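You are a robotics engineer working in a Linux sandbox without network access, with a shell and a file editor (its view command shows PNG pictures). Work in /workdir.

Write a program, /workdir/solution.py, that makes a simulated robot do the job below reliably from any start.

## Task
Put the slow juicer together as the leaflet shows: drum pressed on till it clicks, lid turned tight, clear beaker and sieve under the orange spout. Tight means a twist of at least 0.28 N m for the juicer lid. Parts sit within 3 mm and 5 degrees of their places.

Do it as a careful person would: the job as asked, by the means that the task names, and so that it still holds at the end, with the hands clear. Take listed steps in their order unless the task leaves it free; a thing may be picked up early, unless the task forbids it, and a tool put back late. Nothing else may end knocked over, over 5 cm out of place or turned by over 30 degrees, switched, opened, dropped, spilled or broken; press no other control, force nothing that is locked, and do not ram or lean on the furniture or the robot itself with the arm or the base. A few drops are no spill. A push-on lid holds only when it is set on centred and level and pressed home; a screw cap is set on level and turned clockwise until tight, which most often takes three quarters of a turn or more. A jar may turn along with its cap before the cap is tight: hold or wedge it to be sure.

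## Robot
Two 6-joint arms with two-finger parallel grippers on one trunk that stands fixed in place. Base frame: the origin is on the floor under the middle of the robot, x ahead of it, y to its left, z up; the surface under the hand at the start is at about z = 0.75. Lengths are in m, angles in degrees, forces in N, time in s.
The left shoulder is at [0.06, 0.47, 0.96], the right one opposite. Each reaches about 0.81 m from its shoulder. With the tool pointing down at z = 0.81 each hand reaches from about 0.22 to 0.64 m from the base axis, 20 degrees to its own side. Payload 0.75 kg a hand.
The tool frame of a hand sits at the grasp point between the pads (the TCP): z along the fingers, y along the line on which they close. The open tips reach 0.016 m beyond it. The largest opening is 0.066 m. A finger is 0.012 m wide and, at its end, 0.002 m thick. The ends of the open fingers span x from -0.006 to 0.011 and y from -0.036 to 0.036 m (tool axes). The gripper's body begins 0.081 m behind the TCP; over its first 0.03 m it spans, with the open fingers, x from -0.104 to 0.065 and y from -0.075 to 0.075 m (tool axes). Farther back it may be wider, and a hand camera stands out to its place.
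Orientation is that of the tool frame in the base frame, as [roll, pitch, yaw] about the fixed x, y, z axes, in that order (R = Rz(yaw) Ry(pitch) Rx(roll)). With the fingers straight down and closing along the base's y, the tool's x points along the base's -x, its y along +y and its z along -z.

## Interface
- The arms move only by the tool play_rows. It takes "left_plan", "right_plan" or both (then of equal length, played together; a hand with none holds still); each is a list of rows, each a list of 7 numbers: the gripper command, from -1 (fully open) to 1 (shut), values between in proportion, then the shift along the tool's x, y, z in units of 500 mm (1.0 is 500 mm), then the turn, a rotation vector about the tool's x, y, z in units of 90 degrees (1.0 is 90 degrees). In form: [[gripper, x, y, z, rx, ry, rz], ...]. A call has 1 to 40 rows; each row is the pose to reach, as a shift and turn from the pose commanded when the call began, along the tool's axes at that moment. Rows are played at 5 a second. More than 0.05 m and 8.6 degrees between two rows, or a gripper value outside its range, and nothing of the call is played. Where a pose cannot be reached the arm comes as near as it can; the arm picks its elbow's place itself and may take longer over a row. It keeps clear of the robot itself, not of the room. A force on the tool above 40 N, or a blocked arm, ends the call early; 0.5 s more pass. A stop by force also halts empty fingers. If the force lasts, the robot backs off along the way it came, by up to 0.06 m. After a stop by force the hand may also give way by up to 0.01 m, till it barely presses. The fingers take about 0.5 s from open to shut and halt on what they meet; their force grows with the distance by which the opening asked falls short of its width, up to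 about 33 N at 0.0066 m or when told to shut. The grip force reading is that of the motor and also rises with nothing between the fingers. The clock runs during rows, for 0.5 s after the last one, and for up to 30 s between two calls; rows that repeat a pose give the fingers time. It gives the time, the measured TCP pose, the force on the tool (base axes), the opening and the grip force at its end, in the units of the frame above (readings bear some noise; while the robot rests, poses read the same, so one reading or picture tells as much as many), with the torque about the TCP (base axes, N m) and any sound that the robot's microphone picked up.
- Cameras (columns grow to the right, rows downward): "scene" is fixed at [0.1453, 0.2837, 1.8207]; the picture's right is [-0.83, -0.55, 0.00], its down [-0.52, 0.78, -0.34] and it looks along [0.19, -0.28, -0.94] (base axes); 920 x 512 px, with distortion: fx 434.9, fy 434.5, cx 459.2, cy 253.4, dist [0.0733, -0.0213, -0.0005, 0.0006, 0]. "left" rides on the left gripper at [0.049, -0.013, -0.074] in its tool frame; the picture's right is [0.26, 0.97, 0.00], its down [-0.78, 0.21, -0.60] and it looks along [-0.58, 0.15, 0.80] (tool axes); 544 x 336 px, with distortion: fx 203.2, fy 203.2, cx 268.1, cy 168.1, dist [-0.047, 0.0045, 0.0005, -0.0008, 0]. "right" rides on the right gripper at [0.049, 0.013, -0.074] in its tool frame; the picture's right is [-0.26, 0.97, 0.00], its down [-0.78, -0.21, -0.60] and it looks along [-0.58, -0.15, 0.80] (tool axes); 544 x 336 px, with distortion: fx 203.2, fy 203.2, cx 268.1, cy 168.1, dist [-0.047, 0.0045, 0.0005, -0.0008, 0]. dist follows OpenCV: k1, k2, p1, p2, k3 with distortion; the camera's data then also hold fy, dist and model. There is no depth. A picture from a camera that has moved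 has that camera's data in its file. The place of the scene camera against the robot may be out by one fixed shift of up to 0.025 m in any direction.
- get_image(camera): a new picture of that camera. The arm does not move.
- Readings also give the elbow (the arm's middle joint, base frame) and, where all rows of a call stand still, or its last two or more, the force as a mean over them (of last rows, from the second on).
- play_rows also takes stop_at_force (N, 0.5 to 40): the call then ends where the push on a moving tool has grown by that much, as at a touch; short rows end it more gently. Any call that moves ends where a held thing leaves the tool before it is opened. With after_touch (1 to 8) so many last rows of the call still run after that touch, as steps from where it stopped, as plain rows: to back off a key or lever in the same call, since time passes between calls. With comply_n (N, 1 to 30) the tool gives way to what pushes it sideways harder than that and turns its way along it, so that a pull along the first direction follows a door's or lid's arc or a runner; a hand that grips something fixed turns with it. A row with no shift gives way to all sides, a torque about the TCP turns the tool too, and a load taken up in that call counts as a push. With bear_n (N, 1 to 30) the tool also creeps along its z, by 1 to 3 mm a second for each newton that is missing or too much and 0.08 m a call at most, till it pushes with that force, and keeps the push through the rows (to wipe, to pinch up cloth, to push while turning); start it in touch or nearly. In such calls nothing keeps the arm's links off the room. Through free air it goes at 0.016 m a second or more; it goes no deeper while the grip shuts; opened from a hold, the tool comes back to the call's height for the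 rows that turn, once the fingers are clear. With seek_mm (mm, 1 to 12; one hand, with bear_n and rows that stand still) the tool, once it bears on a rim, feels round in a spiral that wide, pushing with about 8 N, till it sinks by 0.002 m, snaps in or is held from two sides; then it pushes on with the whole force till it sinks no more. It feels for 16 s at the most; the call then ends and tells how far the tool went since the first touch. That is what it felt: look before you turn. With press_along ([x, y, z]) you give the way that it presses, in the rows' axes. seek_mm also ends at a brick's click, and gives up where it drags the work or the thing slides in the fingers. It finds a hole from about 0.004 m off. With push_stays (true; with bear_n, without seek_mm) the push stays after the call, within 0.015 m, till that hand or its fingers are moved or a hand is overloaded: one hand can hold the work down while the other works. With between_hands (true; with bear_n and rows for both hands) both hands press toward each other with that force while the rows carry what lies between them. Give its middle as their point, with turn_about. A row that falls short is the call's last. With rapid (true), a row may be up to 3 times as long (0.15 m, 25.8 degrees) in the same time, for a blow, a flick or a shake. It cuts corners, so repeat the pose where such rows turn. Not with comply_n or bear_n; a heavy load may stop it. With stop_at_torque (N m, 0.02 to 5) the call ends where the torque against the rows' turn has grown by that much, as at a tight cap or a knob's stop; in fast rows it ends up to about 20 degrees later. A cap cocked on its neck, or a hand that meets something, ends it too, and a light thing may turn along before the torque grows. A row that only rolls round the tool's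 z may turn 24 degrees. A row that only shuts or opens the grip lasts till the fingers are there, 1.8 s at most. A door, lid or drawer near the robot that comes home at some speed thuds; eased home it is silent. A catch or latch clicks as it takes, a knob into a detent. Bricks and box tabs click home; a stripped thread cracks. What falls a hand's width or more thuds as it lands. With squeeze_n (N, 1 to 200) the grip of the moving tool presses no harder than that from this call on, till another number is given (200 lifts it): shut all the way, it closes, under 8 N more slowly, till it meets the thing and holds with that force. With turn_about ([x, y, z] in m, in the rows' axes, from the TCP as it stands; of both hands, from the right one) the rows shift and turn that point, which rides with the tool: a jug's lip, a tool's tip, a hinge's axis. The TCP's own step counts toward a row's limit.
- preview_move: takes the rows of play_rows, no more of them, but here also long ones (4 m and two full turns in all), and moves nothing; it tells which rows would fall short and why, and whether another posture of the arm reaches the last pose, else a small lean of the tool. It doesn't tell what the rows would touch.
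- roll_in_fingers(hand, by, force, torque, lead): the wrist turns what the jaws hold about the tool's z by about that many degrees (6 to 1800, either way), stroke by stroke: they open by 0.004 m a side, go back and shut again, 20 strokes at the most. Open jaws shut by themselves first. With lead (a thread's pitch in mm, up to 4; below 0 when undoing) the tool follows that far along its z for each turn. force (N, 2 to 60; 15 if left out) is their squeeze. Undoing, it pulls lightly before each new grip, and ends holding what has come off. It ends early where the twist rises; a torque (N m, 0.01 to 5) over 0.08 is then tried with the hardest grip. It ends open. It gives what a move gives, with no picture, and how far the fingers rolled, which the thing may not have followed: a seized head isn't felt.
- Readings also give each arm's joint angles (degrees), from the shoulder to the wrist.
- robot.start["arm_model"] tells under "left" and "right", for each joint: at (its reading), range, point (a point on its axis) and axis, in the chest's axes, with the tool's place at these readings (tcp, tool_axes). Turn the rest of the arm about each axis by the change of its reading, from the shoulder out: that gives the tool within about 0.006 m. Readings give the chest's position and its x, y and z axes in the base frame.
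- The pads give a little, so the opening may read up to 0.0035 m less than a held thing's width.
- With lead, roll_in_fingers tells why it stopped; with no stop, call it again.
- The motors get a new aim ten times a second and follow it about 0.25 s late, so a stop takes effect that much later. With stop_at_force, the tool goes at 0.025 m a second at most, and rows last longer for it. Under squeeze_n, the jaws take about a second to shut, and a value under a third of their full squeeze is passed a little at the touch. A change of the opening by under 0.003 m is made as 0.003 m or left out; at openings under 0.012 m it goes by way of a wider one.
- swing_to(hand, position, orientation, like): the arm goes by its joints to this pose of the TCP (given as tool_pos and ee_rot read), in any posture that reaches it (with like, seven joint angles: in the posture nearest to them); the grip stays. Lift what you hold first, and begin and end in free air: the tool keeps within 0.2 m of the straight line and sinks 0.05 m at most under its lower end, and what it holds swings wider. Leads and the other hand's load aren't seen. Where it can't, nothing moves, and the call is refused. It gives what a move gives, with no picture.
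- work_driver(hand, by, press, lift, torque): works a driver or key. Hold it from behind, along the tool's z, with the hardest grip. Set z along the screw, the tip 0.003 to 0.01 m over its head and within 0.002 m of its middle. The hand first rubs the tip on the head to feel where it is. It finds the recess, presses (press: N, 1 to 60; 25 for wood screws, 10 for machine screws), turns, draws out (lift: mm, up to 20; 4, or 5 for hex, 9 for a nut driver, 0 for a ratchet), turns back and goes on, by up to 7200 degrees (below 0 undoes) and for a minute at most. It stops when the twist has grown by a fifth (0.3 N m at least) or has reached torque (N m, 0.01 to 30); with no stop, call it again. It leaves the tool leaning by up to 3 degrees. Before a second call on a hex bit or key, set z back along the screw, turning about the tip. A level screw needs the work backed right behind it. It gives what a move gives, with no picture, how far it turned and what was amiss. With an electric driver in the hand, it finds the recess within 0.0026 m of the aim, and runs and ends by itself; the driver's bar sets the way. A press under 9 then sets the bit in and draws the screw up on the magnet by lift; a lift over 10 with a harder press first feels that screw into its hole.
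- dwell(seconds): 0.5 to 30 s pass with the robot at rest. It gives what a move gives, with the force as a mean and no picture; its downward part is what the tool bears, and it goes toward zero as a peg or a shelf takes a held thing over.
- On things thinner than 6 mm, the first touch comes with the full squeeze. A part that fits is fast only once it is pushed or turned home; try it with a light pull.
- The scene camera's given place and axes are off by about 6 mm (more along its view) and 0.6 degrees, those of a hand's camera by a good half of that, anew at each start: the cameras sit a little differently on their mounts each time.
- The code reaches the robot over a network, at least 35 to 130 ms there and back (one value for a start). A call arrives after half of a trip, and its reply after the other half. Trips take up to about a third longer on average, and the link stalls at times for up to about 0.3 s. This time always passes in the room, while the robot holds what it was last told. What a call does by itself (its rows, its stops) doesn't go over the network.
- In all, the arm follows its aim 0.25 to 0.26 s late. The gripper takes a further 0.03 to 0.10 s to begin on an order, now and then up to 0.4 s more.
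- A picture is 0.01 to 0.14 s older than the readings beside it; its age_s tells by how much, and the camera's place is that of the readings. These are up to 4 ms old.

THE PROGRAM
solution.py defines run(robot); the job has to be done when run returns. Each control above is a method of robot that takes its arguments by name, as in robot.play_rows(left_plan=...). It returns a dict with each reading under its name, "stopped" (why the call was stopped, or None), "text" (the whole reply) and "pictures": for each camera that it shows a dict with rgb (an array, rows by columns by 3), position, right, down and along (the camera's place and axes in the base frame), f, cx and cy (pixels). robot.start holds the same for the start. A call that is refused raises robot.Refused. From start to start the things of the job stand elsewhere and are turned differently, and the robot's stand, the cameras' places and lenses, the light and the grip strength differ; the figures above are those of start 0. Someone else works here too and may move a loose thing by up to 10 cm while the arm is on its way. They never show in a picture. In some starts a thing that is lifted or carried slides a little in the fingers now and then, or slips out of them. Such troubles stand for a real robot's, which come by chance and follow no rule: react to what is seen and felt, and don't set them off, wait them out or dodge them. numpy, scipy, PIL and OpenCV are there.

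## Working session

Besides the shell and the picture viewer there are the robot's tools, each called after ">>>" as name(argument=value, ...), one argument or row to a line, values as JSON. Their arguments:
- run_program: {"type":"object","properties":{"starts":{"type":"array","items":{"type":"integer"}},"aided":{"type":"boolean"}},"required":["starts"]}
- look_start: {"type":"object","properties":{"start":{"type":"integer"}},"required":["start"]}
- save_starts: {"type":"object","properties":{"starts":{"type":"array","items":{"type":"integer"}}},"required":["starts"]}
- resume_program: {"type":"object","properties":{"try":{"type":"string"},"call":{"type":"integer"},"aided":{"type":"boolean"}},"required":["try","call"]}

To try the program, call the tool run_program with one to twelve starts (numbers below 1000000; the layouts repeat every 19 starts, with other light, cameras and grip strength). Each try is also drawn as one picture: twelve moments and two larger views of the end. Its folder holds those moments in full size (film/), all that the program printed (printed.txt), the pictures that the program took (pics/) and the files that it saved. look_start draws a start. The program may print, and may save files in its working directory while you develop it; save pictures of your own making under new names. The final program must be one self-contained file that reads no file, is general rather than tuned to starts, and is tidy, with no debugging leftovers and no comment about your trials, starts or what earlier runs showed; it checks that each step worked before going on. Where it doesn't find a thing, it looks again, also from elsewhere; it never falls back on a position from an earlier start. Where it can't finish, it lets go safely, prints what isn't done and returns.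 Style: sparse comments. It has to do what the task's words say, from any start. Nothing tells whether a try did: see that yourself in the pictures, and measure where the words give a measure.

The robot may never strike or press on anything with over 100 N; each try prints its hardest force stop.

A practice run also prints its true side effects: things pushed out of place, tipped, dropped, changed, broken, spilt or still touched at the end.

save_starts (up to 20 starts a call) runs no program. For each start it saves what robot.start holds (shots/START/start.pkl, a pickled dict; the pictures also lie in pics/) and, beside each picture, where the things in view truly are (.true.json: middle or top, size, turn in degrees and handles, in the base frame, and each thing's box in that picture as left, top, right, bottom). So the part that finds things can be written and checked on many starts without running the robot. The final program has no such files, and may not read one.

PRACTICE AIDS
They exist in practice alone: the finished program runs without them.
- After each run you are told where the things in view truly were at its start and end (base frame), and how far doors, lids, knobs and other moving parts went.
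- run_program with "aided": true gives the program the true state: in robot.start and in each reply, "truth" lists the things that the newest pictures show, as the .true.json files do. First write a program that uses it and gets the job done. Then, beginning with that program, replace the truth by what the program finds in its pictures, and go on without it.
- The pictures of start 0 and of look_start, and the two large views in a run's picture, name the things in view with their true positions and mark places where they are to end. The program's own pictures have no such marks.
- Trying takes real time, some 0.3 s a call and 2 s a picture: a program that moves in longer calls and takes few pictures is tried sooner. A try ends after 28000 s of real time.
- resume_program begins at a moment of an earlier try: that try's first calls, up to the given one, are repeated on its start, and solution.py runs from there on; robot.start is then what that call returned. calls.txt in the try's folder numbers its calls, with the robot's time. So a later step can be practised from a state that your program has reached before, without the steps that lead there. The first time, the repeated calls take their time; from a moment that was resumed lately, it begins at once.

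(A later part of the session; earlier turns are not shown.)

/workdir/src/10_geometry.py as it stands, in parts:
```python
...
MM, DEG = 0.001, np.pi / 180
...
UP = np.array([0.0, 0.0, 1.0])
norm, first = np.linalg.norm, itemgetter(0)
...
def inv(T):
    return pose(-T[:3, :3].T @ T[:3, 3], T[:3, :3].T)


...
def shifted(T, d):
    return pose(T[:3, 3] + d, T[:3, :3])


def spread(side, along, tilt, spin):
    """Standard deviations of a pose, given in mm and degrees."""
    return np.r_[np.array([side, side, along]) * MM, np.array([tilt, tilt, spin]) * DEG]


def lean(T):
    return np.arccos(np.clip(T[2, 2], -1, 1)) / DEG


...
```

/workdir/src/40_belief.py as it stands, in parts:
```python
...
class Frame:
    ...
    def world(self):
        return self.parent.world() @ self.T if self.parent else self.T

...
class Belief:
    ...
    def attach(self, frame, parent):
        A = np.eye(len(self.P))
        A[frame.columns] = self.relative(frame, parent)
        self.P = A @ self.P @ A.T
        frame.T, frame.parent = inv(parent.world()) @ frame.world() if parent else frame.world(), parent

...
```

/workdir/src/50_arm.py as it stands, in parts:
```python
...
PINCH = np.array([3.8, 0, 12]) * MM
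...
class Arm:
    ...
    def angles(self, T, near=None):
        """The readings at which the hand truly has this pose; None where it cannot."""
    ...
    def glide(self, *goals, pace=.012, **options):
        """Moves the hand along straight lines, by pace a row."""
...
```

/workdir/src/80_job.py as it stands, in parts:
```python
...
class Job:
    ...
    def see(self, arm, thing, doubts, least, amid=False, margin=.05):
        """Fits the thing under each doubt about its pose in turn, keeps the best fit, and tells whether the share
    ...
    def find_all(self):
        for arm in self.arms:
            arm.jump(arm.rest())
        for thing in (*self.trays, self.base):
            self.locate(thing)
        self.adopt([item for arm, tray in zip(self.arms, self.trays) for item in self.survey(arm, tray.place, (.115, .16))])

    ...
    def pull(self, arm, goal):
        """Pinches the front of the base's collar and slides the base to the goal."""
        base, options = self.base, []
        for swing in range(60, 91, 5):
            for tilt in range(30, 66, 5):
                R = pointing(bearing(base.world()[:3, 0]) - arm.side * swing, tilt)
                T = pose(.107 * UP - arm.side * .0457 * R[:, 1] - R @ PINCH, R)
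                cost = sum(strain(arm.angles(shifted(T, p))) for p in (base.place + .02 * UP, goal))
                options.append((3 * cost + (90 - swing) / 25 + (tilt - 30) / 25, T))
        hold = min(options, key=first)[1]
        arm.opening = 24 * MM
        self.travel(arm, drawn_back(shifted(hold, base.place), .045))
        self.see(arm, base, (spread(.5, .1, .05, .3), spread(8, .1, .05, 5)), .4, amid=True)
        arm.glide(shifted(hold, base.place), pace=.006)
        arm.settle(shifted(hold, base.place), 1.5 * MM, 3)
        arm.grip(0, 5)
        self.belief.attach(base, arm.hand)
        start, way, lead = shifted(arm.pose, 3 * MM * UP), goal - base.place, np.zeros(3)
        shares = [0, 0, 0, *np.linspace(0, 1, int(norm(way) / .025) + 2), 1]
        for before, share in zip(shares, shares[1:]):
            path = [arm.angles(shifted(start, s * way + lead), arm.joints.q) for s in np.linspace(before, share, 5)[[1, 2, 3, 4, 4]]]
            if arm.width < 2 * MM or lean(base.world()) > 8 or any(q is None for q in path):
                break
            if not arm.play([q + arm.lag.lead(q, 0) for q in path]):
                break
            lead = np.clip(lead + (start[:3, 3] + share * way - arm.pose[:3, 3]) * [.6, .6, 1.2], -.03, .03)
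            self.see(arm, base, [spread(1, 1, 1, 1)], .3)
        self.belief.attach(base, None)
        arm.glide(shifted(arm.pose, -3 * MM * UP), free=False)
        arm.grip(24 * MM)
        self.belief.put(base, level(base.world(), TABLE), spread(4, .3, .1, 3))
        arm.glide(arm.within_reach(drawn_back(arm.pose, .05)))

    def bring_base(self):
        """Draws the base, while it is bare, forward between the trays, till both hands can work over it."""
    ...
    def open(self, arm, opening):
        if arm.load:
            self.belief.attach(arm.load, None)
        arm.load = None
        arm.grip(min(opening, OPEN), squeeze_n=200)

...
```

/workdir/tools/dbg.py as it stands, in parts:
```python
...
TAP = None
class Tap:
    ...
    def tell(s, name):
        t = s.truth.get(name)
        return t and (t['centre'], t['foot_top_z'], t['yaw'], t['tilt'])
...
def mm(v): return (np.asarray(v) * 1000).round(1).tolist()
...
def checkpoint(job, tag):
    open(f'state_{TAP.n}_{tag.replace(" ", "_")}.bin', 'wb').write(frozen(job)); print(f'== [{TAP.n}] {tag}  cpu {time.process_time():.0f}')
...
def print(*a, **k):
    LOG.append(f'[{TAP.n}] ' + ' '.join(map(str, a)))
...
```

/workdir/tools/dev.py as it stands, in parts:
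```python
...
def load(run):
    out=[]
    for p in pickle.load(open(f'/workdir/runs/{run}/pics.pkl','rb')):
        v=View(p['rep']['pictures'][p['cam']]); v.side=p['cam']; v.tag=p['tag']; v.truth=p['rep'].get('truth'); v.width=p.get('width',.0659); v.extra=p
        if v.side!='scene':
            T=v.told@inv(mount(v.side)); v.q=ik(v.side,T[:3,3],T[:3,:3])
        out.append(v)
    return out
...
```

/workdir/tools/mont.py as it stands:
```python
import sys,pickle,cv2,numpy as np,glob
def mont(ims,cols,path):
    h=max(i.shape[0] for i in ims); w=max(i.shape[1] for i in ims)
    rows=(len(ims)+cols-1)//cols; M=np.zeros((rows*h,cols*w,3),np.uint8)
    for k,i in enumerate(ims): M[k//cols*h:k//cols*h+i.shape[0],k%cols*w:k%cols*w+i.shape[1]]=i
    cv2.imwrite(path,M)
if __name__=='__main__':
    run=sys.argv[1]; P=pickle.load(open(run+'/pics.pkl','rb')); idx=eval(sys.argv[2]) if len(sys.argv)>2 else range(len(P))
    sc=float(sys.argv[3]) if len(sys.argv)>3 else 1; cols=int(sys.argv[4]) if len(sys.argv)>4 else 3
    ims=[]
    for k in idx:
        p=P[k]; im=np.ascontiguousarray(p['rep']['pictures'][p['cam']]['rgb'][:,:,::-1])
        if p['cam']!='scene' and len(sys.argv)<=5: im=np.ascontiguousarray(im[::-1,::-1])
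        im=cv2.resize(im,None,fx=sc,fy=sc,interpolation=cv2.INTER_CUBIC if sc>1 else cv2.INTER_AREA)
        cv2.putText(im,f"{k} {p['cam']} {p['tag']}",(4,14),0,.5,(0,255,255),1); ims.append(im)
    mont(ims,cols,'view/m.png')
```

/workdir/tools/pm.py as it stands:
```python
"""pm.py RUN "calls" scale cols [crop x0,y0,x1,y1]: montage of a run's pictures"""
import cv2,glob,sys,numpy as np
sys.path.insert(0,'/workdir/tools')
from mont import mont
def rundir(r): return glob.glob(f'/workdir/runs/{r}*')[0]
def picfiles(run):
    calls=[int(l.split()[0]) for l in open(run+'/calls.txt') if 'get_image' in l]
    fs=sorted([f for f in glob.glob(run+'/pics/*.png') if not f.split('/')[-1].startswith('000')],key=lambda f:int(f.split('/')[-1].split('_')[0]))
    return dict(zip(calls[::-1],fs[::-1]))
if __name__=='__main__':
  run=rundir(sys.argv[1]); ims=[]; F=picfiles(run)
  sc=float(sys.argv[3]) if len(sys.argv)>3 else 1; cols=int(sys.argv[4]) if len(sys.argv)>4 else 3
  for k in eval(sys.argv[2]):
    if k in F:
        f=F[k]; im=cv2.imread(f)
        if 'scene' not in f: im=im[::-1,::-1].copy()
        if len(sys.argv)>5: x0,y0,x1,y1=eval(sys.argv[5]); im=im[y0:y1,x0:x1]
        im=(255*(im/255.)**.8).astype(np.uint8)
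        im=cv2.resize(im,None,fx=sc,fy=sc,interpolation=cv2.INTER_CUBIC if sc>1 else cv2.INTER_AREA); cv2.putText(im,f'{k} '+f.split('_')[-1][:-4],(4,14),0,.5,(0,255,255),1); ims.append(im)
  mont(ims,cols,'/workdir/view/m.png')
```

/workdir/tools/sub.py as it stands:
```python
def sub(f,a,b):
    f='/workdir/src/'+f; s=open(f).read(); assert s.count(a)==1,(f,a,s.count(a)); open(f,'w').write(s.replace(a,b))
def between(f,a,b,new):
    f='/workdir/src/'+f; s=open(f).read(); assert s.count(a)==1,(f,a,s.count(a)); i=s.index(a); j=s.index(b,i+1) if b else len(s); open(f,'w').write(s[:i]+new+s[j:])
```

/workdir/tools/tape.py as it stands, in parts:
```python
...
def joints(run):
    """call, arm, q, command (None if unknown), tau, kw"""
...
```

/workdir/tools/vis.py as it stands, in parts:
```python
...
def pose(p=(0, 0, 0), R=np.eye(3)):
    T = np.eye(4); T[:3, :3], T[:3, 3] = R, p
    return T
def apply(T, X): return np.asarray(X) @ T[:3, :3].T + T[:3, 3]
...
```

```bash
cd /workdir; sed -n 50,92p runs/010_start5/printed.txt | cut -c1-220; grep -n -i -E "tilt|tipp|pull|drag" runs/011_start5/printed.txt | head -20 | cut -c1-200; grep -n -A34 "def drag\|def pull" runs/011_start5/solution.py | cut -c1-200 | head -50; cat runs/005_start11/printed.txt | cut -c1-200 | head -60
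```

```text
     move 18 l 7 by [-30.8, -12.3, -15.5] miss [-1.6, 1.1, -3.1] [ 0.02 -0.06  0.57 -0.23 -0.17 -0.13] F [-3.5, 3.4, -2.3] w 66.0
   fit 19 l base 573/0.85 d0.8
drag from [0.549 0.005 0.75 ] to [0.409 0.003 0.75 ]
tilt 35
     move 20 l 6 by [48.5, 2.1, 0.8] miss [-2.4, 1.5, -4.1] [-0.1  -0.    0.53  0.31  0.2  -0.66] F [-1.2, 2.1, -2.0] w 35.0
   fit 21 l base 383/0.81 d0.6
     move 22 l 9 by [24.0, -20.9, -36.6] miss [1.0, -1.0, 0.4] [-0.02  0.3  -0.63  0.07  0.25 -0.02] F [5.4, -5.8, 0.6] w 35.0
w 0.0116
     move 24 l 5 by [-24.6, -1.3, -0.3] miss [13.1, 9.2, 0.1] [ 1.32  0.25 -0.14  0.2  -1.04  0.25] F [13.3, -10.3, 0.8] w 11.6
     move 25 l 5 by [-32.6, -11.7, -0.5] miss [22.5, 15.8, 1.5] [ 2.25  0.47 -0.76  0.83 -0.79  0.26] F [9.6, -1.6, 0.7] w 11.6
   fit 26 l base 315/0.80 d1.5
([0.53, 0.015, 0.814], [0.75, 0.879], -88.0, 1) [0.532 0.016 0.752] 1.7995834918549902 [-1.7 -0.3  0.5 -0.5  0.7 -0.2]
     move 27 l 5 by [-41.4, -19.9, -2.5] miss [30.0, 22.3, 3.4] [ 3.18  0.32 -0.84  0.98 -0.6   0.68] F [16.9, -7.9, -1.6] w 11.8
     move 28 l 5 by [-49.6, -27.3, -4.9] miss [35.9, 28.2, 5.0] [ 3.94 -0.06 -0.45  1.37 -0.65  0.36] F [11.9, 0.0, -2.0] w 11.8
   fit 29 l base 340/0.77 d3.5
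([0.507, 0.017, 0.815], [0.75, 0.881], -88.0, 3) [0.509 0.019 0.753] 2.8611562131812347 [-3.4 -0.1  0.6 -1.1  0.7 -0.4]
     move 30 l 5 by [-56.4, -33.3, -6.7] miss [43.3, 32.9, 6.7] [ 4.85 -0.13 -0.66  1.24 -0.37  0.64] F [14.5, 0.0, 0.9] w 11.8
     move 31 l 5 by [-63.5, -37.7, -8.3] miss [50.2, 36.3, 10.1] [ 5.55 -0.45 -0.66  1.87 -0.41  0.19] F [15.7, 2.0, 2.7] w 12.0
   fit 32 l base 362/0.75 d5.1
([0.483, 0.015, 0.817], [0.749, 0.885], -88.0, 5) [0.487 0.017 0.755] 4.962521224375375 [-5.   0.3  0.6 -1.6  0.4 -0.3]
     move 33 l 5 by [-70.6, -40.1, -12.9] miss [59.4, 40.4, 16.0] [ 6.63 -0.97 -0.74  1.68 -0.41  1.05] F [16.2, 3.6, 6.8] w 12.7
     move 34 l 5 by [-79.0, -43.8, -20.5] miss [60.3, 38.3, 21.2] [ 6.63 -1.6  -0.59  2.1  -0.31 -0.03] F [12.4, 8.5, 9.2] w 13.2
   fit 35 l base 386/0.41 d1.7
([0.461, 0.008, 0.823], [0.748, 0.899], -90.0, 13) [0.456 0.01  0.758] 4.12702816860797 [-6.4  1.2  0.6 -1.9  0.4 -0.3]
     move 36 l 5 by [-82.7, -39.4, -26.1] miss [61.0, 32.4, 24.7] [ 6.47 -1.69 -1.01  2.29 -0.29 -0.51] F [15.6, 6.7, 13.9] w 13.0
     move 37 l 5 by [-72.9, -32.2, -28.6] miss [61.0, 29.1, 27.9] [ 6.38 -1.95 -1.16  2.3  -0.29 -0.27] F [12.5, 5.6, 12.5] w 12.7
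   fit 38 l base 352/0.46 d3.3
([0.428, -0.006, 0.823], [0.748, 0.899], -96.0, 14) [ 0.424 -0.002  0.755] 4.066639045682567 [-6.4  1.8  1.  -2.2  0.3  0.2]
     move 39 l 1 by [-0.0, -0.0, -0.0] miss [3.1, 3.1, -2.7] [ 0.47  0.18  0.23 -0.08 -0.35 -0.  ] F [7.8, -8.3, -7.8] w 12.0
     move 41 l 5 by [-22.8, 19.5, 39.9] miss [-0.3, -0.5, -0.7] [-0.17  0.11  0.01  0.65 -0.06 -0.72] F [0.1, 0.1, -2.0] w 34.9
   fit 42 l base 465/0.85 d10.0
([0.434, -0.004, 0.813], [0.75, 0.876], -97.0, 0) [ 0.431 -0.001  0.75 ] -7.645848779835701
     move 43 l 4 by [-43.6, 10.3, 8.6] miss [1.2, -1.2, 1.9] [ 0.12 -0.01 -0.31 -0.18 -0.09 -0.17] F [0.8, -0.4, -1.0] w 65.9
   fit 44 l base 522/0.84 d0.7
     move 45 l 11 by [68.2, 5.1, 30.5] miss [-1.6, 1.4, -0.8] [-0.01 -0.23  0.49 -0.    0.04  0.14] F [-4.8, 4.9, -3.5] w 65.9
   fit 46 l base 383/0.83 d1.0
     move 47 r 10 by [-67.4, 252.3, 13.0] miss [-2.2, 0.5, -1.0] [ 0.13 -0.09  0.26  0.29 -0.29 -0.3 ] F [-0.2, -1.1, 0.2] w 66.0
   fit 48 r base 527/0.87 d4.7
     move 49 r 11 by [75.0, -16.9, 28.8] miss [-8.9, -1.0, -9.4] [ 0.79  0.11  1.31 -0.59  0.25 -0.13] F [-13.6, -12.5, -6.4] w 66.0
   fit 50 r base 339/0.91 d0.9
([0.434, -0.004, 0.813], [0.75, 0.876], -97.0, 0) [ 0.434 -0.001  0.75 ]
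== [50] before clear beaker  cpu 5
clear beaker left cost 0.17 20 0 -30 -60
53:drag from [0.55  0.006 0.75 ] to [0.409 0.004 0.75 ]
54:tilt 30
984:def drag(job):
985-    base=job.base; arm=job.arms[int(base.place[1]<0)]; b=job.belief; job.park(job.other(arm))
986-    for swing,slope in ((0,45),(-arm.side*30,55)):
987-        job.travel(arm,job.vantage(arm,base.place+[0,0,.06],.22,slope,swing)); job.see(arm,base)
988-    y=np.mean([t.place[1] for t in job.trays]); front=np.mean([t.place[0] for t in job.trays])-.105
989-    goal=np.array([max(front+.07,.06+np.sqrt(.575**2-(.47+abs(y))**2) if abs(y)<.1 else 0,.3),y,TABLE])
990-    print('drag from',base.place,'to',goal)
991-    if base.place[0]-goal[0]>.01:
992-        heading=-arm.side*75
993-        def grasp(tilt): R=pointing(heading,tilt); return pose(base.place+[0,0,.107]-arm.side*.0457*R[:,1]-R@PINCH,R)
994-        tilt=next(t for t in range(30,75,3) if strain(arm.angles(shifted(grasp(t),UP*.02)))<.3); print('tilt',tilt)
995-        arm.opening=.024; job.travel(arm,drawn_back(grasp(tilt),.045)); job.see(arm,base)
996-        arm.glide(grasp(tilt),pace=.006); arm.settle(grasp(tilt),1.5*MM,2); arm.grip(0,5); print('w',arm.width)
997-        b.attach(base,arm.hand); start=arm.pose; end=pose(goal)@inv(base.world())@start; bias=np.zeros(3); d=gap(start,end)
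998-        n=int(norm(d[:3])/.025)+1; last=start
999-        for share in [0,0,0,*np.arange(1,n+1)/n,1]:
1000-            want=shifted(start@step(d*share),.003*UP)
1001-            path=[arm.angles(shifted(last@step(gap(last,want)*k/4),bias),arm.joints.q) for k in range(1,5)]; last=want
1002-            arm.play([q+arm.lag.lead(q,0) for q in path+path[-1:]])
1003-            miss=want[:3,3]-arm.pose[:3,3]; bias=np.clip(bias+miss*[.6,.6,1.2],-.03,.03)
1004-            b.loosen(base,spread(1,1,1,1)); job.see(arm,base); print(TAP.tell('base'),base.place,round(lean(base.world()),1),'miss',mm(miss),'bias',mm(bias),arm.force,arm.width)
1005-        arm.glide(shifted(arm.pose,-.003*UP),free=False); arm.grip(.024)
1006-        b.attach(base,None); T=base.world(); b.put(base,pose([*T[:2,3],TABLE],turn('z',bearing(T[:3,0]))),spread(4,.3,.1,3))
1007-        arm.glide(drawn_back(arm.pose,.05)); arm.opening=OPEN; job.see(arm,base); print(TAP.tell('base'),base.place,bearing(base.world()[:3,0]))
1008-    for a in (job.arms if arm.side>0 else job.arms[::-1]):
1009-        job.park(job.other(a))
1010-        for swing,slope in ((a.side*30,60),(-a.side*20,40)):
1011-            job.travel(a,job.vantage(a,base.place+[0,0,.06],.24,slope,swing)); job.see(a,base)
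1012-    print(TAP.tell('base'),base.place)
1013-def hosts(job,part):
1014-    out=[]; h=part.host
1015-    while h is not job.base: out.append(h); h=h.host
1016-    return out+[job.base]
1017-def down(arm): return (arm.pose[:3,:3].T@-UP).tolist()
1018-def fit_in(job,part,deeper=.004):
 right t 1.8 cmd [ 0.3  -0.35  1.05] err [1.1 5.3 0.8] rot [ 0.4  0.4 -0.1] F [5.3, 2.9, 3.2] T [-0.05, 0.02, -0.1] w 0.066 0.0 stop None []
 left t 4.0 cmd [0.562 0.086 0.94 ] err [-5.7  1.4 -2.7] rot [0.4 0.8 0. ] F [-6.4, 4.3, 0.9] T [0.03, 0.0, 0.02] w 0.066 0.2 stop None []
settled [-0.2 -0.8  0.5] left t 7.4 cmd [0.6073 0.0588 0.9054] err [-5.5 -3.6  0.1] rot [ 0.1  0.6 -0.3] F [-8.6, 4.6, 0.3] T [0.05, 0.07, 0.01] w 0.066 0.0 stop None []
settled [ 0.1 -2.1  0.4] left t 11.7 cmd [0.6    0.0582 0.862 ] err [ 2.1 -4.3  8.4] rot [-0.5 -0.5 -0.3] F [2.9, -2.6, 5.6] T [0.24, 0.03, 0.11] w 0.066 0.0 stop None []
 left t 13.9 cmd [0.6    0.0582 0.862 ] err [-2.7 -7.6  5.2] rot [-0.1 -0.3 -0.8] F [-3.0, 0.9, 1.9] T [-0.01, -0.32, -0.1] w 0.0119 33.2 stop None []
 left t 16.2 cmd [0.56   0.0582 0.862 ] err [13.2  3.4  4.8] rot [-0.5 -1.5 -0.1] F [18.7, -11.4, -0.5] T [0.41, -0.35, 0.06] w 0.0119 33.3 stop None []
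([0.58, 0.067, 0.813], -89.0, 0)
 left t 18.6 cmd [0.52   0.0582 0.862 ] err [22.5 12.8  5.2] rot [-0.2 -1.6  0.9] F [17.3, -9.5, 0.1] T [0.19, -0.47, -0.11] w 0.0119 32.9 stop None []
([0.551, 0.076, 0.813], -86.0, 0)
 left t 20.8 cmd [0.48   0.0582 0.862 ] err [26.7 19.8  5.6] rot [-0.2 -1.4  2.1] F [14.0, -4.2, -0.1] T [0.25, -0.39, 0.0] w 0.0119 33.0 stop None []
([0.518, 0.082, 0.813], -82.0, 0)
 left t 23.0 cmd [0.44   0.0582 0.862 ] err [34.6 20.7 10.8] rot [-0.6 -1.7  2.8] F [17.5, -4.6, 0.7] T [0.13, -0.45, 0.0] w 0.0125 32.8 stop None []
([0.491, 0.083, 0.818], -80.0, 6)
 left t 25.0 cmd [0.44   0.0582 0.892 ] err [ 17.2  20.1 -16.4] rot [1.7 0.8 2.3] F [12.4, -5.4, -10.7] T [0.11, -0.26, 0.0] w 0.0125 32.8 stop None []
([0.477, 0.082, 0.821], -80.0, 9)
 left t 27.0 cmd [0.44   0.0582 0.862 ] err [25.7 21.7  8.2] rot [ 0.1 -0.8  3.1] F [9.2, 2.8, 3.5] T [0.17, -0.06, 0.18] w 0.0116 33.2 stop None []
 left t 28.8 cmd [0.44   0.0582 0.862 ] err [23.3 20.5  8.7] rot [-0.1 -0.5  3.3] F [2.4, 8.4, 6.7] T [-0.04, 0.2, -0.12] w 0.0644 0.0 stop None []
 left t 29.9 cmd [0.44   0.0582 0.942 ] err [ -2.4   0.6 -11.3] rot [ 1.   1.  -0.2] F [-0.6, -0.3, -2.7] T [-0.06, -0.04, -0.01] w 0.066 0.2 stop None []
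 left t 32.3 cmd [0.3  0.35 1.05] err [ 1.4 -0.4  0.8] rot [-0.5 -0.3  0.1] F [3.6, -2.7, 1.1] T [0.03, -0.06, 0.06] w 0.066 0.0 stop None []
```

```bash
cd /workdir; cat tools/build.py tools/x14.py tools/x13.py; cat runs/050_start94/printed.txt | tail -20 | cut -c1-200
```

```text
"""build.py [dbg xN] [RUN:CALL]"""
import glob,sys,base64
src=''.join(open(f).read() for f in sorted(glob.glob('/workdir/src/*.py')))
for extra in sys.argv[1:]:
    if ':' in extra:
        run,call=extra.split(':'); f=glob.glob(f'/workdir/runs/{run}*/state_{call}_*.bin')[0]; print(f)
        src+=f'\nSTATE = ({call}, {base64.b64encode(open(f,"rb").read())!r}, {f.split("_")[-1][:-4]!r})\n'
    else: src+='\n'+open('/workdir/tools/'+extra+'.py').read()
compile(src,'solution.py','exec'); open('/workdir/solution.py','w').write(src); print(len(src.split('\n')),'lines')

_fetch = Job.fetch
WRONG = [17]
def fetch(job, part, lenience):
    arm = _fetch(job, part, lenience)
    if part is job.drum and WRONG:
        job.bias = WRONG.pop() * (1 if job.base.place[0] > .38 else -1); print('CORRUPT', job.bias)
    else: job.bias = 0
    return arm
Job.fetch = fetch
_over = Job.over_seat
def over_seat(job, arm, height):
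    T = _over(job, arm, height); G = arm.load.goal()
    return G @ pose(R=turn('z', job.bias)) @ inv(G) @ T
Job.over_seat = over_seat
def resume(job, tag):
    job.mount(job.drum); print('DONE'); job.withdraw()

RNG = np.random.default_rng(int(time.time()))
TODO = {n for n in NAMES.values() if RNG.random() < .75}
_follow2 = Arm.follow
def follow(self, path, free=True, **o):
    p = self.load
    if p and p.name in TODO and sys._getframe(1).f_code.co_name == 'travel' and sys._getframe(2).f_code.co_name == 'lower':
        TODO.discard(p.name); k = RNG.integers(1, len(path) + 1); _follow2(self, path[:k])
        at = p.place; p.lose(); self.load = None; self.grip(min(p.width + 9 * MM, OPEN), 3, squeeze_n=200)
        print('DROPPED', p.name, f'{k}/{len(path)} from', mm(at)); raise Trouble('it slipped out of the fingers')
    return _follow2(self, path, free, **o)
Arm.follow = follow
_seek = Job.seek
class GiveUp(Exception): pass
def seek(job, part):
    try: return _seek(job, part)
    except Trouble:
        part.misses = getattr(part, 'misses', 0) + 1
        if part.misses > 0: raise GiveUp
        raise
Job.seek = seek
_mount = Job.mount
def mount(job, part):
    try: _mount(job, part)
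    except (GiveUp, Trouble) as e:
        print('FAILED', part.name, repr(e), TAP.tell(part.name))
        if part.name in ('drum', 'lid'): raise Trouble('end')
        job.recover(None)
        if part.T is not None: part.lose()
        job.parts = [p for p in job.parts if p is not part and p.host is not part]
Job.mount = mount
def work(job):
    job.find_all(); job.bring_base()
    for part in list(job.parts):
        if part in job.parts: job.mount(part)
Job.work = work
[89] Base: the base is not where it was; looking again.
[152] Stopped: the base could not be brought within reach. Not fitted: clear beaker, black beaker, sieve, drum, seal, cage, strainer, auger, lid, feed cone, pusher.
```

```bash
cd /workdir/tools; PYTHONPATH=. python3 - <<'EOF'
from sub import *
between('80_job.py', "        start, way, lead = shifted(arm.pose, 3 * MM * UP)", "        self.belief.attach(base, None)\n        arm.glide(shifted(arm.pose, -3", '''        start, way, force = arm.pose, goal - base.place, 4 * UP
        for share in (*np.linspace(0, 1, int(norm(way) / .025) + 2), 1):
            q = arm.angles(shifted(start, share * way), arm.joints.q)
            if arm.width < 2 * MM or lean(base.world()) > 8 or q is None or not arm.push(force, q, 3):
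                break
            self.see(arm, base, [spread(1, 1, 1, 1)], .3)
            force = force + (start[:3, 3] + share * way - arm.pose[:3, 3]) * [350, 350, 0] + max(lean(base.world()) - 1, 0) * UP
            force = np.clip(force, -25, (25, 25, 10))
''')
sub('80_job.py', "T = pose(.107 * UP - arm.side", "T = pose(.1045 * UP - arm.side")
EOF
cat sub.py; grep -n -A32 "def pull" ../src/80_job.py
cat > x15.py <<'EOF'

_push = Arm.push
def push(self, force, q, *a, **k):
    r = _push(self, force, q, *a, **k); b = JOB.base
    print('PUSH', np.round(force, 1).tolist(), 'at', mm(self.pose[:3, 3]), 'F', self.force.tolist(), 'w', mm(self.width), 'grip z', mm(apply(inv(b.T), PINCH)[2]), 'lean', round(lean(b.world()), 1), TAP.tell('base'))
    return r
Arm.push = push
_pull = Job.pull
def pull(job, arm, goal):
    global JOB; JOB = job; print('PULL', arm.name, mm(job.base.place), mm(goal)); _pull(job, arm, goal)
Job.pull = pull
def resume(job, tag):
    job.bring_base(); print('DONE', mm(job.base.place), TAP.tell('base'))
def work(job):
    job.find_all(); checkpoint(job, 'found'); resume(job, '')
Job.work = work
EOF
cd ..; python3 tools/build.py dbg x15 050_start94:23
```

```text
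def sub(f,a,b):
    f='/workdir/src/'+f; s=open(f).read(); assert s.count(a)==1,(f,a,s.count(a)); open(f,'w').write(s.replace(a,b))
def between(f,a,b,new):
    f='/workdir/src/'+f; s=open(f).read(); assert s.count(a)==1,(f,a,s.count(a)); i=s.index(a); j=s.index(b,i+1) if b else len(s); open(f,'w').write(s[:i]+new+s[j:])
218:    def pull(self, arm, goal):
219-        """Pinches the front of the base's collar and slides the base to the goal."""
220-        base, options = self.base, []
221-        for swing in range(60, 91, 5):
222-            for tilt in range(30, 66, 5):
223-                R = pointing(bearing(base.world()[:3, 0]) - arm.side * swing, tilt)
224-                T = pose(.1045 * UP - arm.side * .0457 * R[:, 1] - R @ PINCH, R)
225-                cost = sum(strain(arm.angles(shifted(T, p))) for p in (base.place + .02 * UP, goal))
226-                options.append((3 * cost + (90 - swing) / 25 + (tilt - 30) / 25, T))
227-        hold = min(options, key=first)[1]
228-        arm.opening = 24 * MM
229-        self.travel(arm, drawn_back(shifted(hold, base.place), .045))
230-        self.see(arm, base, (spread(.5, .1, .05, .3), spread(8, .1, .05, 5)), .4, amid=True)
231-        arm.glide(shifted(hold, base.place), pace=.006)
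232-        arm.settle(shifted(hold, base.place), 1.5 * MM, 3)
233-        arm.grip(0, 5)
234-        self.belief.attach(base, arm.hand)
235-        start, way, force = arm.pose, goal - base.place, 4 * UP
236-        for share in (*np.linspace(0, 1, int(norm(way) / .025) + 2), 1):
237-            q = arm.angles(shifted(start, share * way), arm.joints.q)
238-            if arm.width < 2 * MM or lean(base.world()) > 8 or q is None or not arm.push(force, q, 3):
239-                break
240-            self.see(arm, base, [spread(1, 1, 1, 1)], .3)
241-            force = force + (start[:3, 3] + share * way - arm.pose[:3, 3]) * [350, 350, 0] + max(lean(base.world()) - 1, 0) * UP
242-            force = np.clip(force, -25, (25, 25, 10))
243-        self.belief.attach(base, None)
244-        arm.glide(shifted(arm.pose, -3 * MM * UP), free=False)
245-        arm.grip(24 * MM)
246-        self.belief.put(base, level(base.world(), TABLE), spread(4, .3, .1, 3))
247-        arm.glide(arm.within_reach(drawn_back(arm.pose, .05)))
248-
249-    def bring_base(self):
250-        """Draws the base, while it is bare, forward between the trays, till both hands can work over it."""
/workdir/runs/050_start94/state_23_found.bin
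1730 lines
```

>>> resume_program(
  try="050_start94",
  call=23,
  aided=true,
)

```text
start 94: the program ran to its end; ended at 264 s after 111 calls; force stops 0; side effects: none; picture: runs/051_start94/film.png
truly, at the start (base frame, m): slow juicer base middle [0.5, 0.055, 0.813], turned -90.0 degrees; green wiper cage middle [0.427, 0.282, 0.781], turned -91.0 degrees; clear juice beaker middle [0.319, 0.49, 0.786], turned -91.0 degrees; froth sieve middle [0.317, 0.396, 0.769], turned -91.0 degrees; orange seal middle [0.316, 0.314, 0.759], turned -91.0 degrees; cone strainer middle [0.442, -0.282, 0.786], turned -91.0 degrees; black pulp beaker middle [0.441, -0.376, 0.786], turned -91.0 degrees; brown auger middle [0.326, -0.165, 0.788], turned -91.0 degrees; cream feed cone middle [0.331, -0.257, 0.771], turned -91.0 degrees; black pusher middle [0.329, -0.351, 0.79], turned -91.0 degrees; juicing drum middle [0.43, 0.439, 0.779], turned -91.0 degrees; juicer lid middle [0.438, -0.172, 0.796], turned -91.0 degrees; right juicer tray middle [0.386, -0.266, 0.756], turned -91.0 degrees; bar spoon middle [0.525, -0.31, 0.754], turned 88.0 degrees; left juicer tray middle [0.375, 0.385, 0.756], turned -91.0 degrees; blue ice cream ball middle [0.613, -0.22, 0.779], turned -10.0 degrees
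truly, at the end (base frame, m): slow juicer base middle [0.349, 0.058, 0.813], turned -69.0 degrees; green wiper cage middle [0.427, 0.282, 0.781], turned -91.0 degrees; clear juice beaker middle [0.319, 0.49, 0.786], turned -91.0 degrees; froth sieve middle [0.317, 0.396, 0.769], turned -91.0 degrees; orange seal middle [0.316, 0.314, 0.759], turned -91.0 degrees; cone strainer middle [0.442, -0.282, 0.786], turned -91.0 degrees; black pulp beaker middle [0.441, -0.376, 0.786], turned -91.0 degrees; brown auger middle [0.326, -0.165, 0.788], turned -91.0 degrees; cream feed cone middle [0.331, -0.257, 0.771], turned -91.0 degrees; black pusher middle [0.329, -0.351, 0.79], turned -91.0 degrees; juicing drum middle [0.43, 0.439, 0.779], turned -91.0 degrees; juicer lid middle [0.438, -0.172, 0.796], turned -91.0 degrees; right juicer tray middle [0.386, -0.266, 0.756], turned -91.0 degrees; bar spoon middle [0.525, -0.31, 0.754], turned 88.0 degrees; green ice cream ball middle [0.631, -0.188, 0.779], turned -50.0 degrees; blue ice cream ball middle [0.613, -0.22, 0.779], turned -10.0 degrees
 0.813], [0.75, 0.876], -82.0, 0)
[50] Base: the base is not where it was; looking again.
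[58] PULL left [433.8, 73.6, 750.0] [342.8, 64.7, 750.0]
[64] PUSH [0.0, 0.0, 4.0] at [392.1, 71.2, 867.4] F [-2.2, 2.3, -4.5] w 5.6 grip z 105.0 lean 0.2 ([0.436, 0.065, 0.813], [0.75, 0.876], -82.0, 0)
[66] PUSH [-0.0, 0.0, 4.0] at [387.2, 72.9, 867.7] F [16.4, -11.0, -9.3] w 5.6 grip z 105.4 lean 1.4 ([0.431, 0.067, 0.813], [0.75, 0.876], -82.0, 0)
[68] PUSH [-6.4, -1.3, 4.0] at [358.2, 71.7, 868.0] F [16.1, -4.0, -4.7] w 5.3 grip z 105.7 lean 0.6 ([0.408, 0.068, 0.819], [0.749, 0.889], -81.0, 7)
[70] PUSH [-10.6, -3.1, 4.3] at [327.3, 66.3, 867.8] F [12.7, -0.8, -4.3] w 5.3 grip z 107.3 lean 1.8 ([0.379, 0.066, 0.823], [0.748, 0.897], -79.0, 12)
[72] PUSH [-12.0, -3.7, 5.1] at [302.3, 60.5, 868.3] F [15.4, -3.8, -5.1] w 4.6 grip z 107.3 lean 1.8 ([0.355, 0.063, 0.824], [0.748, 0.899], -77.0, 14)
[74] PUSH [-12.7, -3.2, 6.0] at [301.3, 60.0, 868.7] F [15.7, -3.1, -4.3] w 4.6 grip z 107.3 lean 1.9 ([0.354, 0.063, 0.824], [0.748, 0.899], -77.0, 14)
[82] PULL left [363.6, 73.3, 749.9] [342.2, 62.7, 750.0]
[87] PUSH [0.0, 0.0, 4.0] at [322.4, 66.3, 866.9] F [0.1, 2.5, -0.5] w 5.6 grip z 104.6 lean 0.3 ([0.366, 0.067, 0.813], [0.75, 0.876], -77.0, 0)
[89] PUSH [0.0, 0.0, 4.0] at [322.2, 66.1, 866.8] F [10.1, -0.2, -0.1] w 5.9 grip z 105.3 lean 0.7 ([0.366, 0.067, 0.813], [0.75, 0.876], -77.0, 0)
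[91] PUSH [-7.4, -3.6, 4.0] at [311.4, 61.4, 867.3] F [11.9, 0.5, -3.3] w 5.3 grip z 105.3 lean 0.3 ([0.357, 0.065, 0.814], [0.75, 0.878], -76.0, 1)
[99] Base: the base is not where it was; looking again.
[107] PULL left [405.2, 51.4, 750.1] [344.8, 64.4, 750.0]
[113] PUSH [0.0, 0.0, 4.0] at [364.8, 39.3, 867.1] F [2.4, -0.7, -1.2] w 5.3 grip z 104.8 lean 0.3 ([0.405, 0.045, 0.813], [0.75, 0.876], -70.0, 0)
[115] PUSH [0.0, 0.0, 4.0] at [357.8, 43.0, 868.1] F [13.1, -12.0, -6.6] w 5.6 grip z 105.4 lean 1.2 ([0.398, 0.048, 0.813], [0.75, 0.876], -70.0, 0)
[117] PUSH [-4.5, 0.2, 4.0] at [336.9, 48.6, 868.5] F [14.5, -8.9, -5.5] w 5.6 grip z 105.9 lean 0.7 ([0.378, 0.053, 0.813], [0.75, 0.876], -72.0, 0)
[119] PUSH [-8.9, -0.1, 4.0] at [311.0, 52.2, 868.8] F [16.1, -8.2, -4.7] w 5.0 grip z 106.6 lean 0.3 ([0.352, 0.058, 0.813], [0.75, 0.876], -69.0, 0)
[121] PUSH [-11.1, -0.2, 4.0] at [308.5, 52.2, 869.2] F [14.1, -5.0, -3.0] w 5.0 grip z 107.4 lean 0.5 ([0.349, 0.058, 0.813], [0.75, 0.876], -69.0, 0)
[134] DONE [348.6, 65.5, 750.0] ([0.349, 0.058, 0.813], [0.75, 0.876], -69.0, 0)
```

```bash
cd /workdir; ls runs | tail -3; grep -v "     move" runs/051_start94/log.txt | cut -c1-190 | head -90
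```

```text
050_start94
050_start95
051_start94
[23] == [23] found  cpu 1
[26]    fit base 0.88 d5.4
[26]    fit base 0.88 d5.4
[28]    fit base 0.83 d2.2
[28]    fit base 0.83 d2.2
[28]   base at [0.497 0.065 0.75 ] 0.4 ([0.5, 0.055, 0.813], [0.75, 0.876], -90.0, 0)
[28] PULL left [497.1, 64.5, 750.1] [342.6, 64.8, 750.0]
[30]    fit base 0.78 d3.2
[30]    fit base 0.78 d3.4
[36]      play l push [455.4, 70.5, 866.4] F [1.8, -1.9, -0.5] T [0.09, 0.05, -0.38] w 5.9
[36] PUSH [0.0, 0.0, 4.0] at [455.4, 70.5, 866.4] F [1.8, -1.9, -0.5] w 5.9 grip z 103.9 lean 0.5 ([0.498, 0.056, 0.813], [0.75, 0.876], -90.0, 0)
[37]    fit base 0.73 d2.7
[38]      play l push [447.9, 73.8, 867.2] F [16.1, -11.6, -3.5] T [0.08, 0.02, -0.37] w 5.9
[38] PUSH [-0.1, 0.1, 4.0] at [447.9, 73.8, 867.2] F [16.1, -11.6, -3.5] w 5.9 grip z 104.1 lean 1.4 ([0.491, 0.06, 0.813], [0.75, 0.876], -88.0, 0)
[39]    fit base 0.74 d3.0
[40]      play l push [423.1, 75.2, 868.0] F [16.9, -5.9, -3.6] T [0.04, -0.2, -0.46] w 5.6
[40] PUSH [-5.3, -1.1, 4.0] at [423.1, 75.2, 868.0] F [16.9, -5.9, -3.6] w 5.6 grip z 104.9 lean 1.2 ([0.471, 0.064, 0.818], [0.749, 0.886], -87.0, 6)
[41]    fit base 0.44 d4.3
[42]      play l push [395.3, 73.6, 868.4] F [16.4, -0.7, -3.3] T [0.14, -0.31, -0.22] w 5.3
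[42] PUSH [-9.6, -2.7, 4.9] at [395.3, 73.6, 868.4] F [16.4, -0.7, -3.3] w 5.3 grip z 107.4 lean 1.3 ([0.446, 0.064, 0.821], [0.749, 0.894], -85.0, 10)
[43]    fit base 0.31 d2.4
[44]    call 44 says stopped in row 5 (left hand): the held thing left the tool; the commanded pose is now the measured one | stopped in row 5 (left hand): the held thing left the tool; the 
[44]      play l push [332.2, 46.9, 873.8] F [1.1, -1.7, -0.2] T [-0.02, -0.02, 0.03] w 0.0
[44] PUSH [-11.9, -3.8, 5.6] at [332.2, 46.9, 873.8] F [1.1, -1.7, -0.2] w 0.0 grip z 106.8 lean 0.6 ([0.436, 0.065, 0.813], [0.75, 0.876], -82.0, 0)
[50]    fit base 0.24 d12.9
[50]    fit base 0.28 d15.2
[50] Base: the base is not where it was; looking again.
[53]    fit base 0.93 d1.8
[53]    fit base 0.56 d9.2
[53]    fit base 0.56 d5.7
[53]   LOCATED base [432.1, 71.9, 750.0] 8.4 ([0.436, 0.065, 0.813], [0.75, 0.876], -82.0, 0)
[56]    fit base 0.84 d1.1
[56]    fit base 0.84 d1.1
[58]    fit base 0.82 d2.4
[58]    fit base 0.82 d2.4
[58]   base at [0.434 0.074 0.75 ] 8.0 ([0.436, 0.065, 0.813], [0.75, 0.876], -82.0, 0)
[58] PULL left [433.8, 73.6, 750.0] [342.8, 64.7, 750.0]
[60]    fit base 0.80 d1.6
[60]    fit base 0.80 d1.7
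[64]      play l push [392.1, 71.2, 867.4] F [-2.2, 2.3, -4.5] T [-0.16, 0.03, -0.23] w 5.6
[64] PUSH [0.0, 0.0, 4.0] at [392.1, 71.2, 867.4] F [-2.2, 2.3, -4.5] w 5.6 grip z 105.0 lean 0.2 ([0.436, 0.065, 0.813], [0.75, 0.876], -82.0, 0)
[65]    fit base 0.72 d1.0
[66]      play l push [387.2, 72.9, 867.7] F [16.4, -11.0, -9.3] T [-0.06, 0.03, -0.42] w 5.6
[66] PUSH [-0.0, 0.0, 4.0] at [387.2, 72.9, 867.7] F [16.4, -11.0, -9.3] w 5.6 grip z 105.4 lean 1.4 ([0.431, 0.067, 0.813], [0.75, 0.876], -82.0, 0)
[67]    fit base 0.74 d2.7
[68]      play l push [358.2, 71.7, 868.0] F [16.1, -4.0, -4.7] T [0.07, -0.27, -0.41] w 5.3
[68] PUSH [-6.4, -1.3, 4.0] at [358.2, 71.7, 868.0] F [16.1, -4.0, -4.7] w 5.3 grip z 105.7 lean 0.6 ([0.408, 0.068, 0.819], [0.749, 0.889], -81.0, 7)
[69]    fit base 0.38 d2.6
[70]      play l push [327.3, 66.3, 867.8] F [12.7, -0.8, -4.3] T [-0.07, -0.45, -0.17] w 5.3
[70] PUSH [-10.6, -3.1, 4.3] at [327.3, 66.3, 867.8] F [12.7, -0.8, -4.3] w 5.3 grip z 107.3 lean 1.8 ([0.379, 0.066, 0.823], [0.748, 0.897], -79.0, 12)
[71]    fit base 0.27 d2.2
[72]      play l push [302.3, 60.5, 868.3] F [15.4, -3.8, -5.1] T [0.09, -0.31, -0.3] w 4.6
[72] PUSH [-12.0, -3.7, 5.1] at [302.3, 60.5, 868.3] F [15.4, -3.8, -5.1] w 4.6 grip z 107.3 lean 1.8 ([0.355, 0.063, 0.824], [0.748, 0.899], -77.0, 14)
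[73]    fit base 0.21 d2.5
[74]      play l push [301.3, 60.0, 868.7] F [15.7, -3.1, -4.3] T [0.03, -0.26, -0.21] w 4.6
[74] PUSH [-12.7, -3.2, 6.0] at [301.3, 60.0, 868.7] F [15.7, -3.1, -4.3] w 4.6 grip z 107.3 lean 1.9 ([0.354, 0.063, 0.824], [0.748, 0.899], -77.0, 14)
[75]    fit base 0.22 d2.7
[80]    fit base 0.50 d17.4
[80]    fit base 0.83 d23.5
[82]    fit base 0.84 d1.6
[82]    fit base 0.83 d1.6
[82]   base at [0.364 0.073 0.75 ] 13.3 ([0.367, 0.067, 0.813], [0.75, 0.876], -77.0, 0)
[82] PULL left [363.6, 73.3, 749.9] [342.2, 62.7, 750.0]
[84]    fit base 0.81 d0.5
[84]    fit base 0.81 d0.5
[87]      play l push [322.4, 66.3, 866.9] F [0.1, 2.5, -0.5] T [0.09, 0.18, -0.38] w 5.6
[87] PUSH [0.0, 0.0, 4.0] at [322.4, 66.3, 866.9] F [0.1, 2.5, -0.5] w 5.6 grip z 104.6 lean 0.3 ([0.366, 0.067, 0.813], [0.75, 0.876], -77.0, 0)
[88]    fit base 0.74 d1.2
[89]      play l push [322.2, 66.1, 866.8] F [10.1, -0.2, -0.1] T [0.3, 0.07, -0.39] w 5.9
[89] PUSH [0.0, 0.0, 4.0] at [322.2, 66.1, 866.8] F [10.1, -0.2, -0.1] w 5.9 grip z 105.3 lean 0.7 ([0.366, 0.067, 0.813], [0.75, 0.876], -77.0, 0)
[90]    fit base 0.74 d1.9
[91]      play l push [311.4, 61.4, 867.3] F [11.9, 0.5, -3.3] T [0.12, -0.13, -0.38] w 5.3
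[91] PUSH [-7.4, -3.6, 4.0] at [311.4, 61.4, 867.3] F [11.9, 0.5, -3.3] w 5.3 grip z 105.3 lean 0.3 ([0.357, 0.065, 0.814], [0.75, 0.878], -76.0, 1)
[92]    fit base 0.73 d3.5
[97]    fit base 0.81 d8.3
[97]    fit base 0.81 d8.3
[99]    fit base 0.24 d2.2
[99]    fit base 0.26 d21.3
[99] Base: the base is not where it was; looking again.
[102]    fit base 0.88 d0.6
[102]    fit base 0.60 d34.0
[102]    fit base 0.52 d0.2
[102]   LOCATED base [403.5, 49.9, 750.1] 20.5 ([0.405, 0.045, 0.813], [0.75, 0.876], -70.0, 0)
[105]    fit base 0.83 d1.2
[105]    fit base 0.83 d1.2
[107]    fit base 0.83 d2.1
[107]    fit base 0.84 d2.1
[107]   base at [0.405 0.051 0.75 ] 20.4 ([0.405, 0.045, 0.813], [0.75, 0.876], -70.0, 0)
[107] PULL left [405.2, 51.4, 750.1] [344.8, 64.4, 750.0]
[109]    fit base 0.81 d0.9
```

```bash
cd /workdir; cat > /tmp/a.py <<'EOF'
import pickle,glob,numpy as np
for r in sorted(glob.glob('runs/041_start*'))+sorted(glob.glob('runs/050_start*'))+sorted(glob.glob('runs/032_start*')):
    try: start,first,calls,log=pickle.load(open(r+'/tape.pkl','rb'))
    except Exception as e: print(r,e); continue
    out=[]
    for e in log:
        if e[0]=='look' and e[1]<110 and e[4]<.012 and 'base' in e[5]:
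            t=e[5]['base']; c=calls[e[1]-2-first][2]; F=c[e[2]+'_contact_force']; 
            if abs(e[4]-.0045)<.003: out.append(f"{t['tilt']}/{-F[2]:.0f}")
    g=[c[2].get('left_grip_force') for c in calls[:60] if c[2].get('left_width',1)<.007]+[c[2].get('right_grip_force') for c in calls[:60] if c[2].get('right_width',1)<.007]
    print(r[5:],'grip',round(np.median(g),1) if g else None,' '.join(out))
EOF
python3 /tmp/a.py
```

```text
041_start68 grip 33.0 0/3 0/4 0/7 0/8 0/6 1/11 2/8 3/10 2/8 3/6 0/6
041_start69 grip 33.0 0/5 0/7 0/11 0/10 2/12 3/11 5/12 7/5 10/7
041_start70 grip 32.0 0/4 0/5 0/8 0/7 1/10 4/8 4/8 6/7 6/5 0/2
041_start71 grip 32.9 0/1 0/4 0/6 0/6 0/12 0/13 1/12 1/10 2/9 2/9 0/5
041_start72 grip 33.0 0/1 0/5 0/5 0/6 0/5 3/9 4/8 2/10 2/8 0/4
041_start73 grip 33.0 0/2 0/5 0/6 0/9 0/13 0/13 1/12 2/11 1/13 1/11 1/7 0/5
041_start74 grip 32.8 0/4 0/8 0/8 0/8 0/6 0/8 0/10 0/11 0/11 0/11 0/10 1/16
041_start75 grip 33.1 0/2 0/5 0/8 0/8 0/12 0/2 0/7 0/8 0/8 0/5 0/7 0/10 0/10 0/10 0/12 0/12 0/12
041_start76 grip 32.9 0/6 0/9 0/10 0/9 1/10 1/13 2/11 3/11 1/14 3/5 0/2
041_start77 grip 33.1 0/2 0/6 0/8 0/7 2/10 3/9 3/10 4/8 7/6 0/6 0/3 0/6 0/8 0/7 0/9 0/11 0/12
041_start78 grip 33.1 0/4 0/6 0/8 0/7 0/8 1/10 4/10 2/10 1/9 4/6 1/6 0/4 0/7 0/6 0/6 0/8 4/10 4/8 0/4
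041_start79 grip 33.2 0/4 0/5 0/8 0/6 1/8 4/9 3/6 2/8 0/3
050_start92 grip 32.0 0/0 0/6 0/9 0/9 0/11 1/11 3/11 4/8 8/7 0/4 0/4 0/9 0/10 0/9 0/4 0/7 0/9 0/9 0/11 0/13 0/11 0/14
050_start93 grip 32.9 0/3 0/8 0/11 0/11 0/13 1/12 4/13 4/11 4/9 0/8
050_start94 grip 32.8 0/2 0/6 0/7 0/2 0/6 0/8 0/5 0/4 0/7 0/5 0/8
050_start95 grip 32.8 0/3 0/6 0/7 0/8 0/9 0/12 0/11
032_start45 grip 33.0 0/5 0/9 0/10 0/9 1/10 3/10 4/11 4/8 6/4 0/4
032_start46 grip 33.3 0/2 0/6 0/6 0/6 0/7 1/11 3/12 1/10 0/7
032_start47 grip 33.0 0/2 0/5 0/4 0/6 1/8 3/12 2/10 2/9 3/10 1/10 0/8
032_start48 grip 33.1 0/4 0/8 0/10 0/9 0/10 0/11 2/11 0/8
032_start49 grip 33.1 0/4 0/5 0/6 0/7 0/10 1/11 2/11 2/11 2/9 1/8 0/6
032_start50 grip 33.1 0/4 0/8 0/11 0/10 0/11 0/12 1/10 3/11 2/7 7/4 9/3
032_start51 grip 33.0 0/4 0/6 0/10 0/8 2/9 3/9 3/8 4/9 5/4 0/5 0/3 0/7 0/7 0/8 0/10 0/11 0/10
032_start52 grip 33.0 0/2 0/5 0/9 0/8 0/10 1/12 2/10 2/10 4/10 3/5 0/5 0/2 0/8 0/10 0/12 0/12 0/15 0/14 0/15
032_start53 grip 32.7 0/2 0/4 0/8 0/6 0/8 3/10 3/9 3/8 4/9 0/4
032_start54 grip 32.8 0/4 0/8 0/8 0/11 0/13 0/14 1/15 1/11 1/13 0/11 0/8
032_start55 grip None 
032_start56 grip 32.7 0/4 0/7 0/9 0/8 0/10 1/13 2/13 1/10 2/13 2/11
```

```bash
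cd /workdir; python3 - <<'EOF'
import sys; sys.path.insert(0,'tools')
from pm import *
ims=[]
for r,k in (('050_start94',37),('050_start94',41),('051_start94',37),('051_start94',43),('050_start93',37),('050_start93',53),('050_start95',41),('050_start92',34)):
    F=picfiles(rundir(r))
    if k not in F: print(r,k,sorted(F)[:30]); continue
    im=cv2.imread(F[k])[::-1,::-1]; x=240 if 'left' in F[k] else 200
    im=im[150:250,x:x+100].copy(); im=(255*(im/255.)**.6).astype(np.uint8); im=cv2.resize(im,None,fx=4,fy=4,interpolation=cv2.INTER_CUBIC); cv2.putText(im,f'{r} {k}',(4,14),0,.5,(0,255,255),1); ims.append(im)
mont(ims,4,'view/m.png')
EOF
```

```text
(no output)
```

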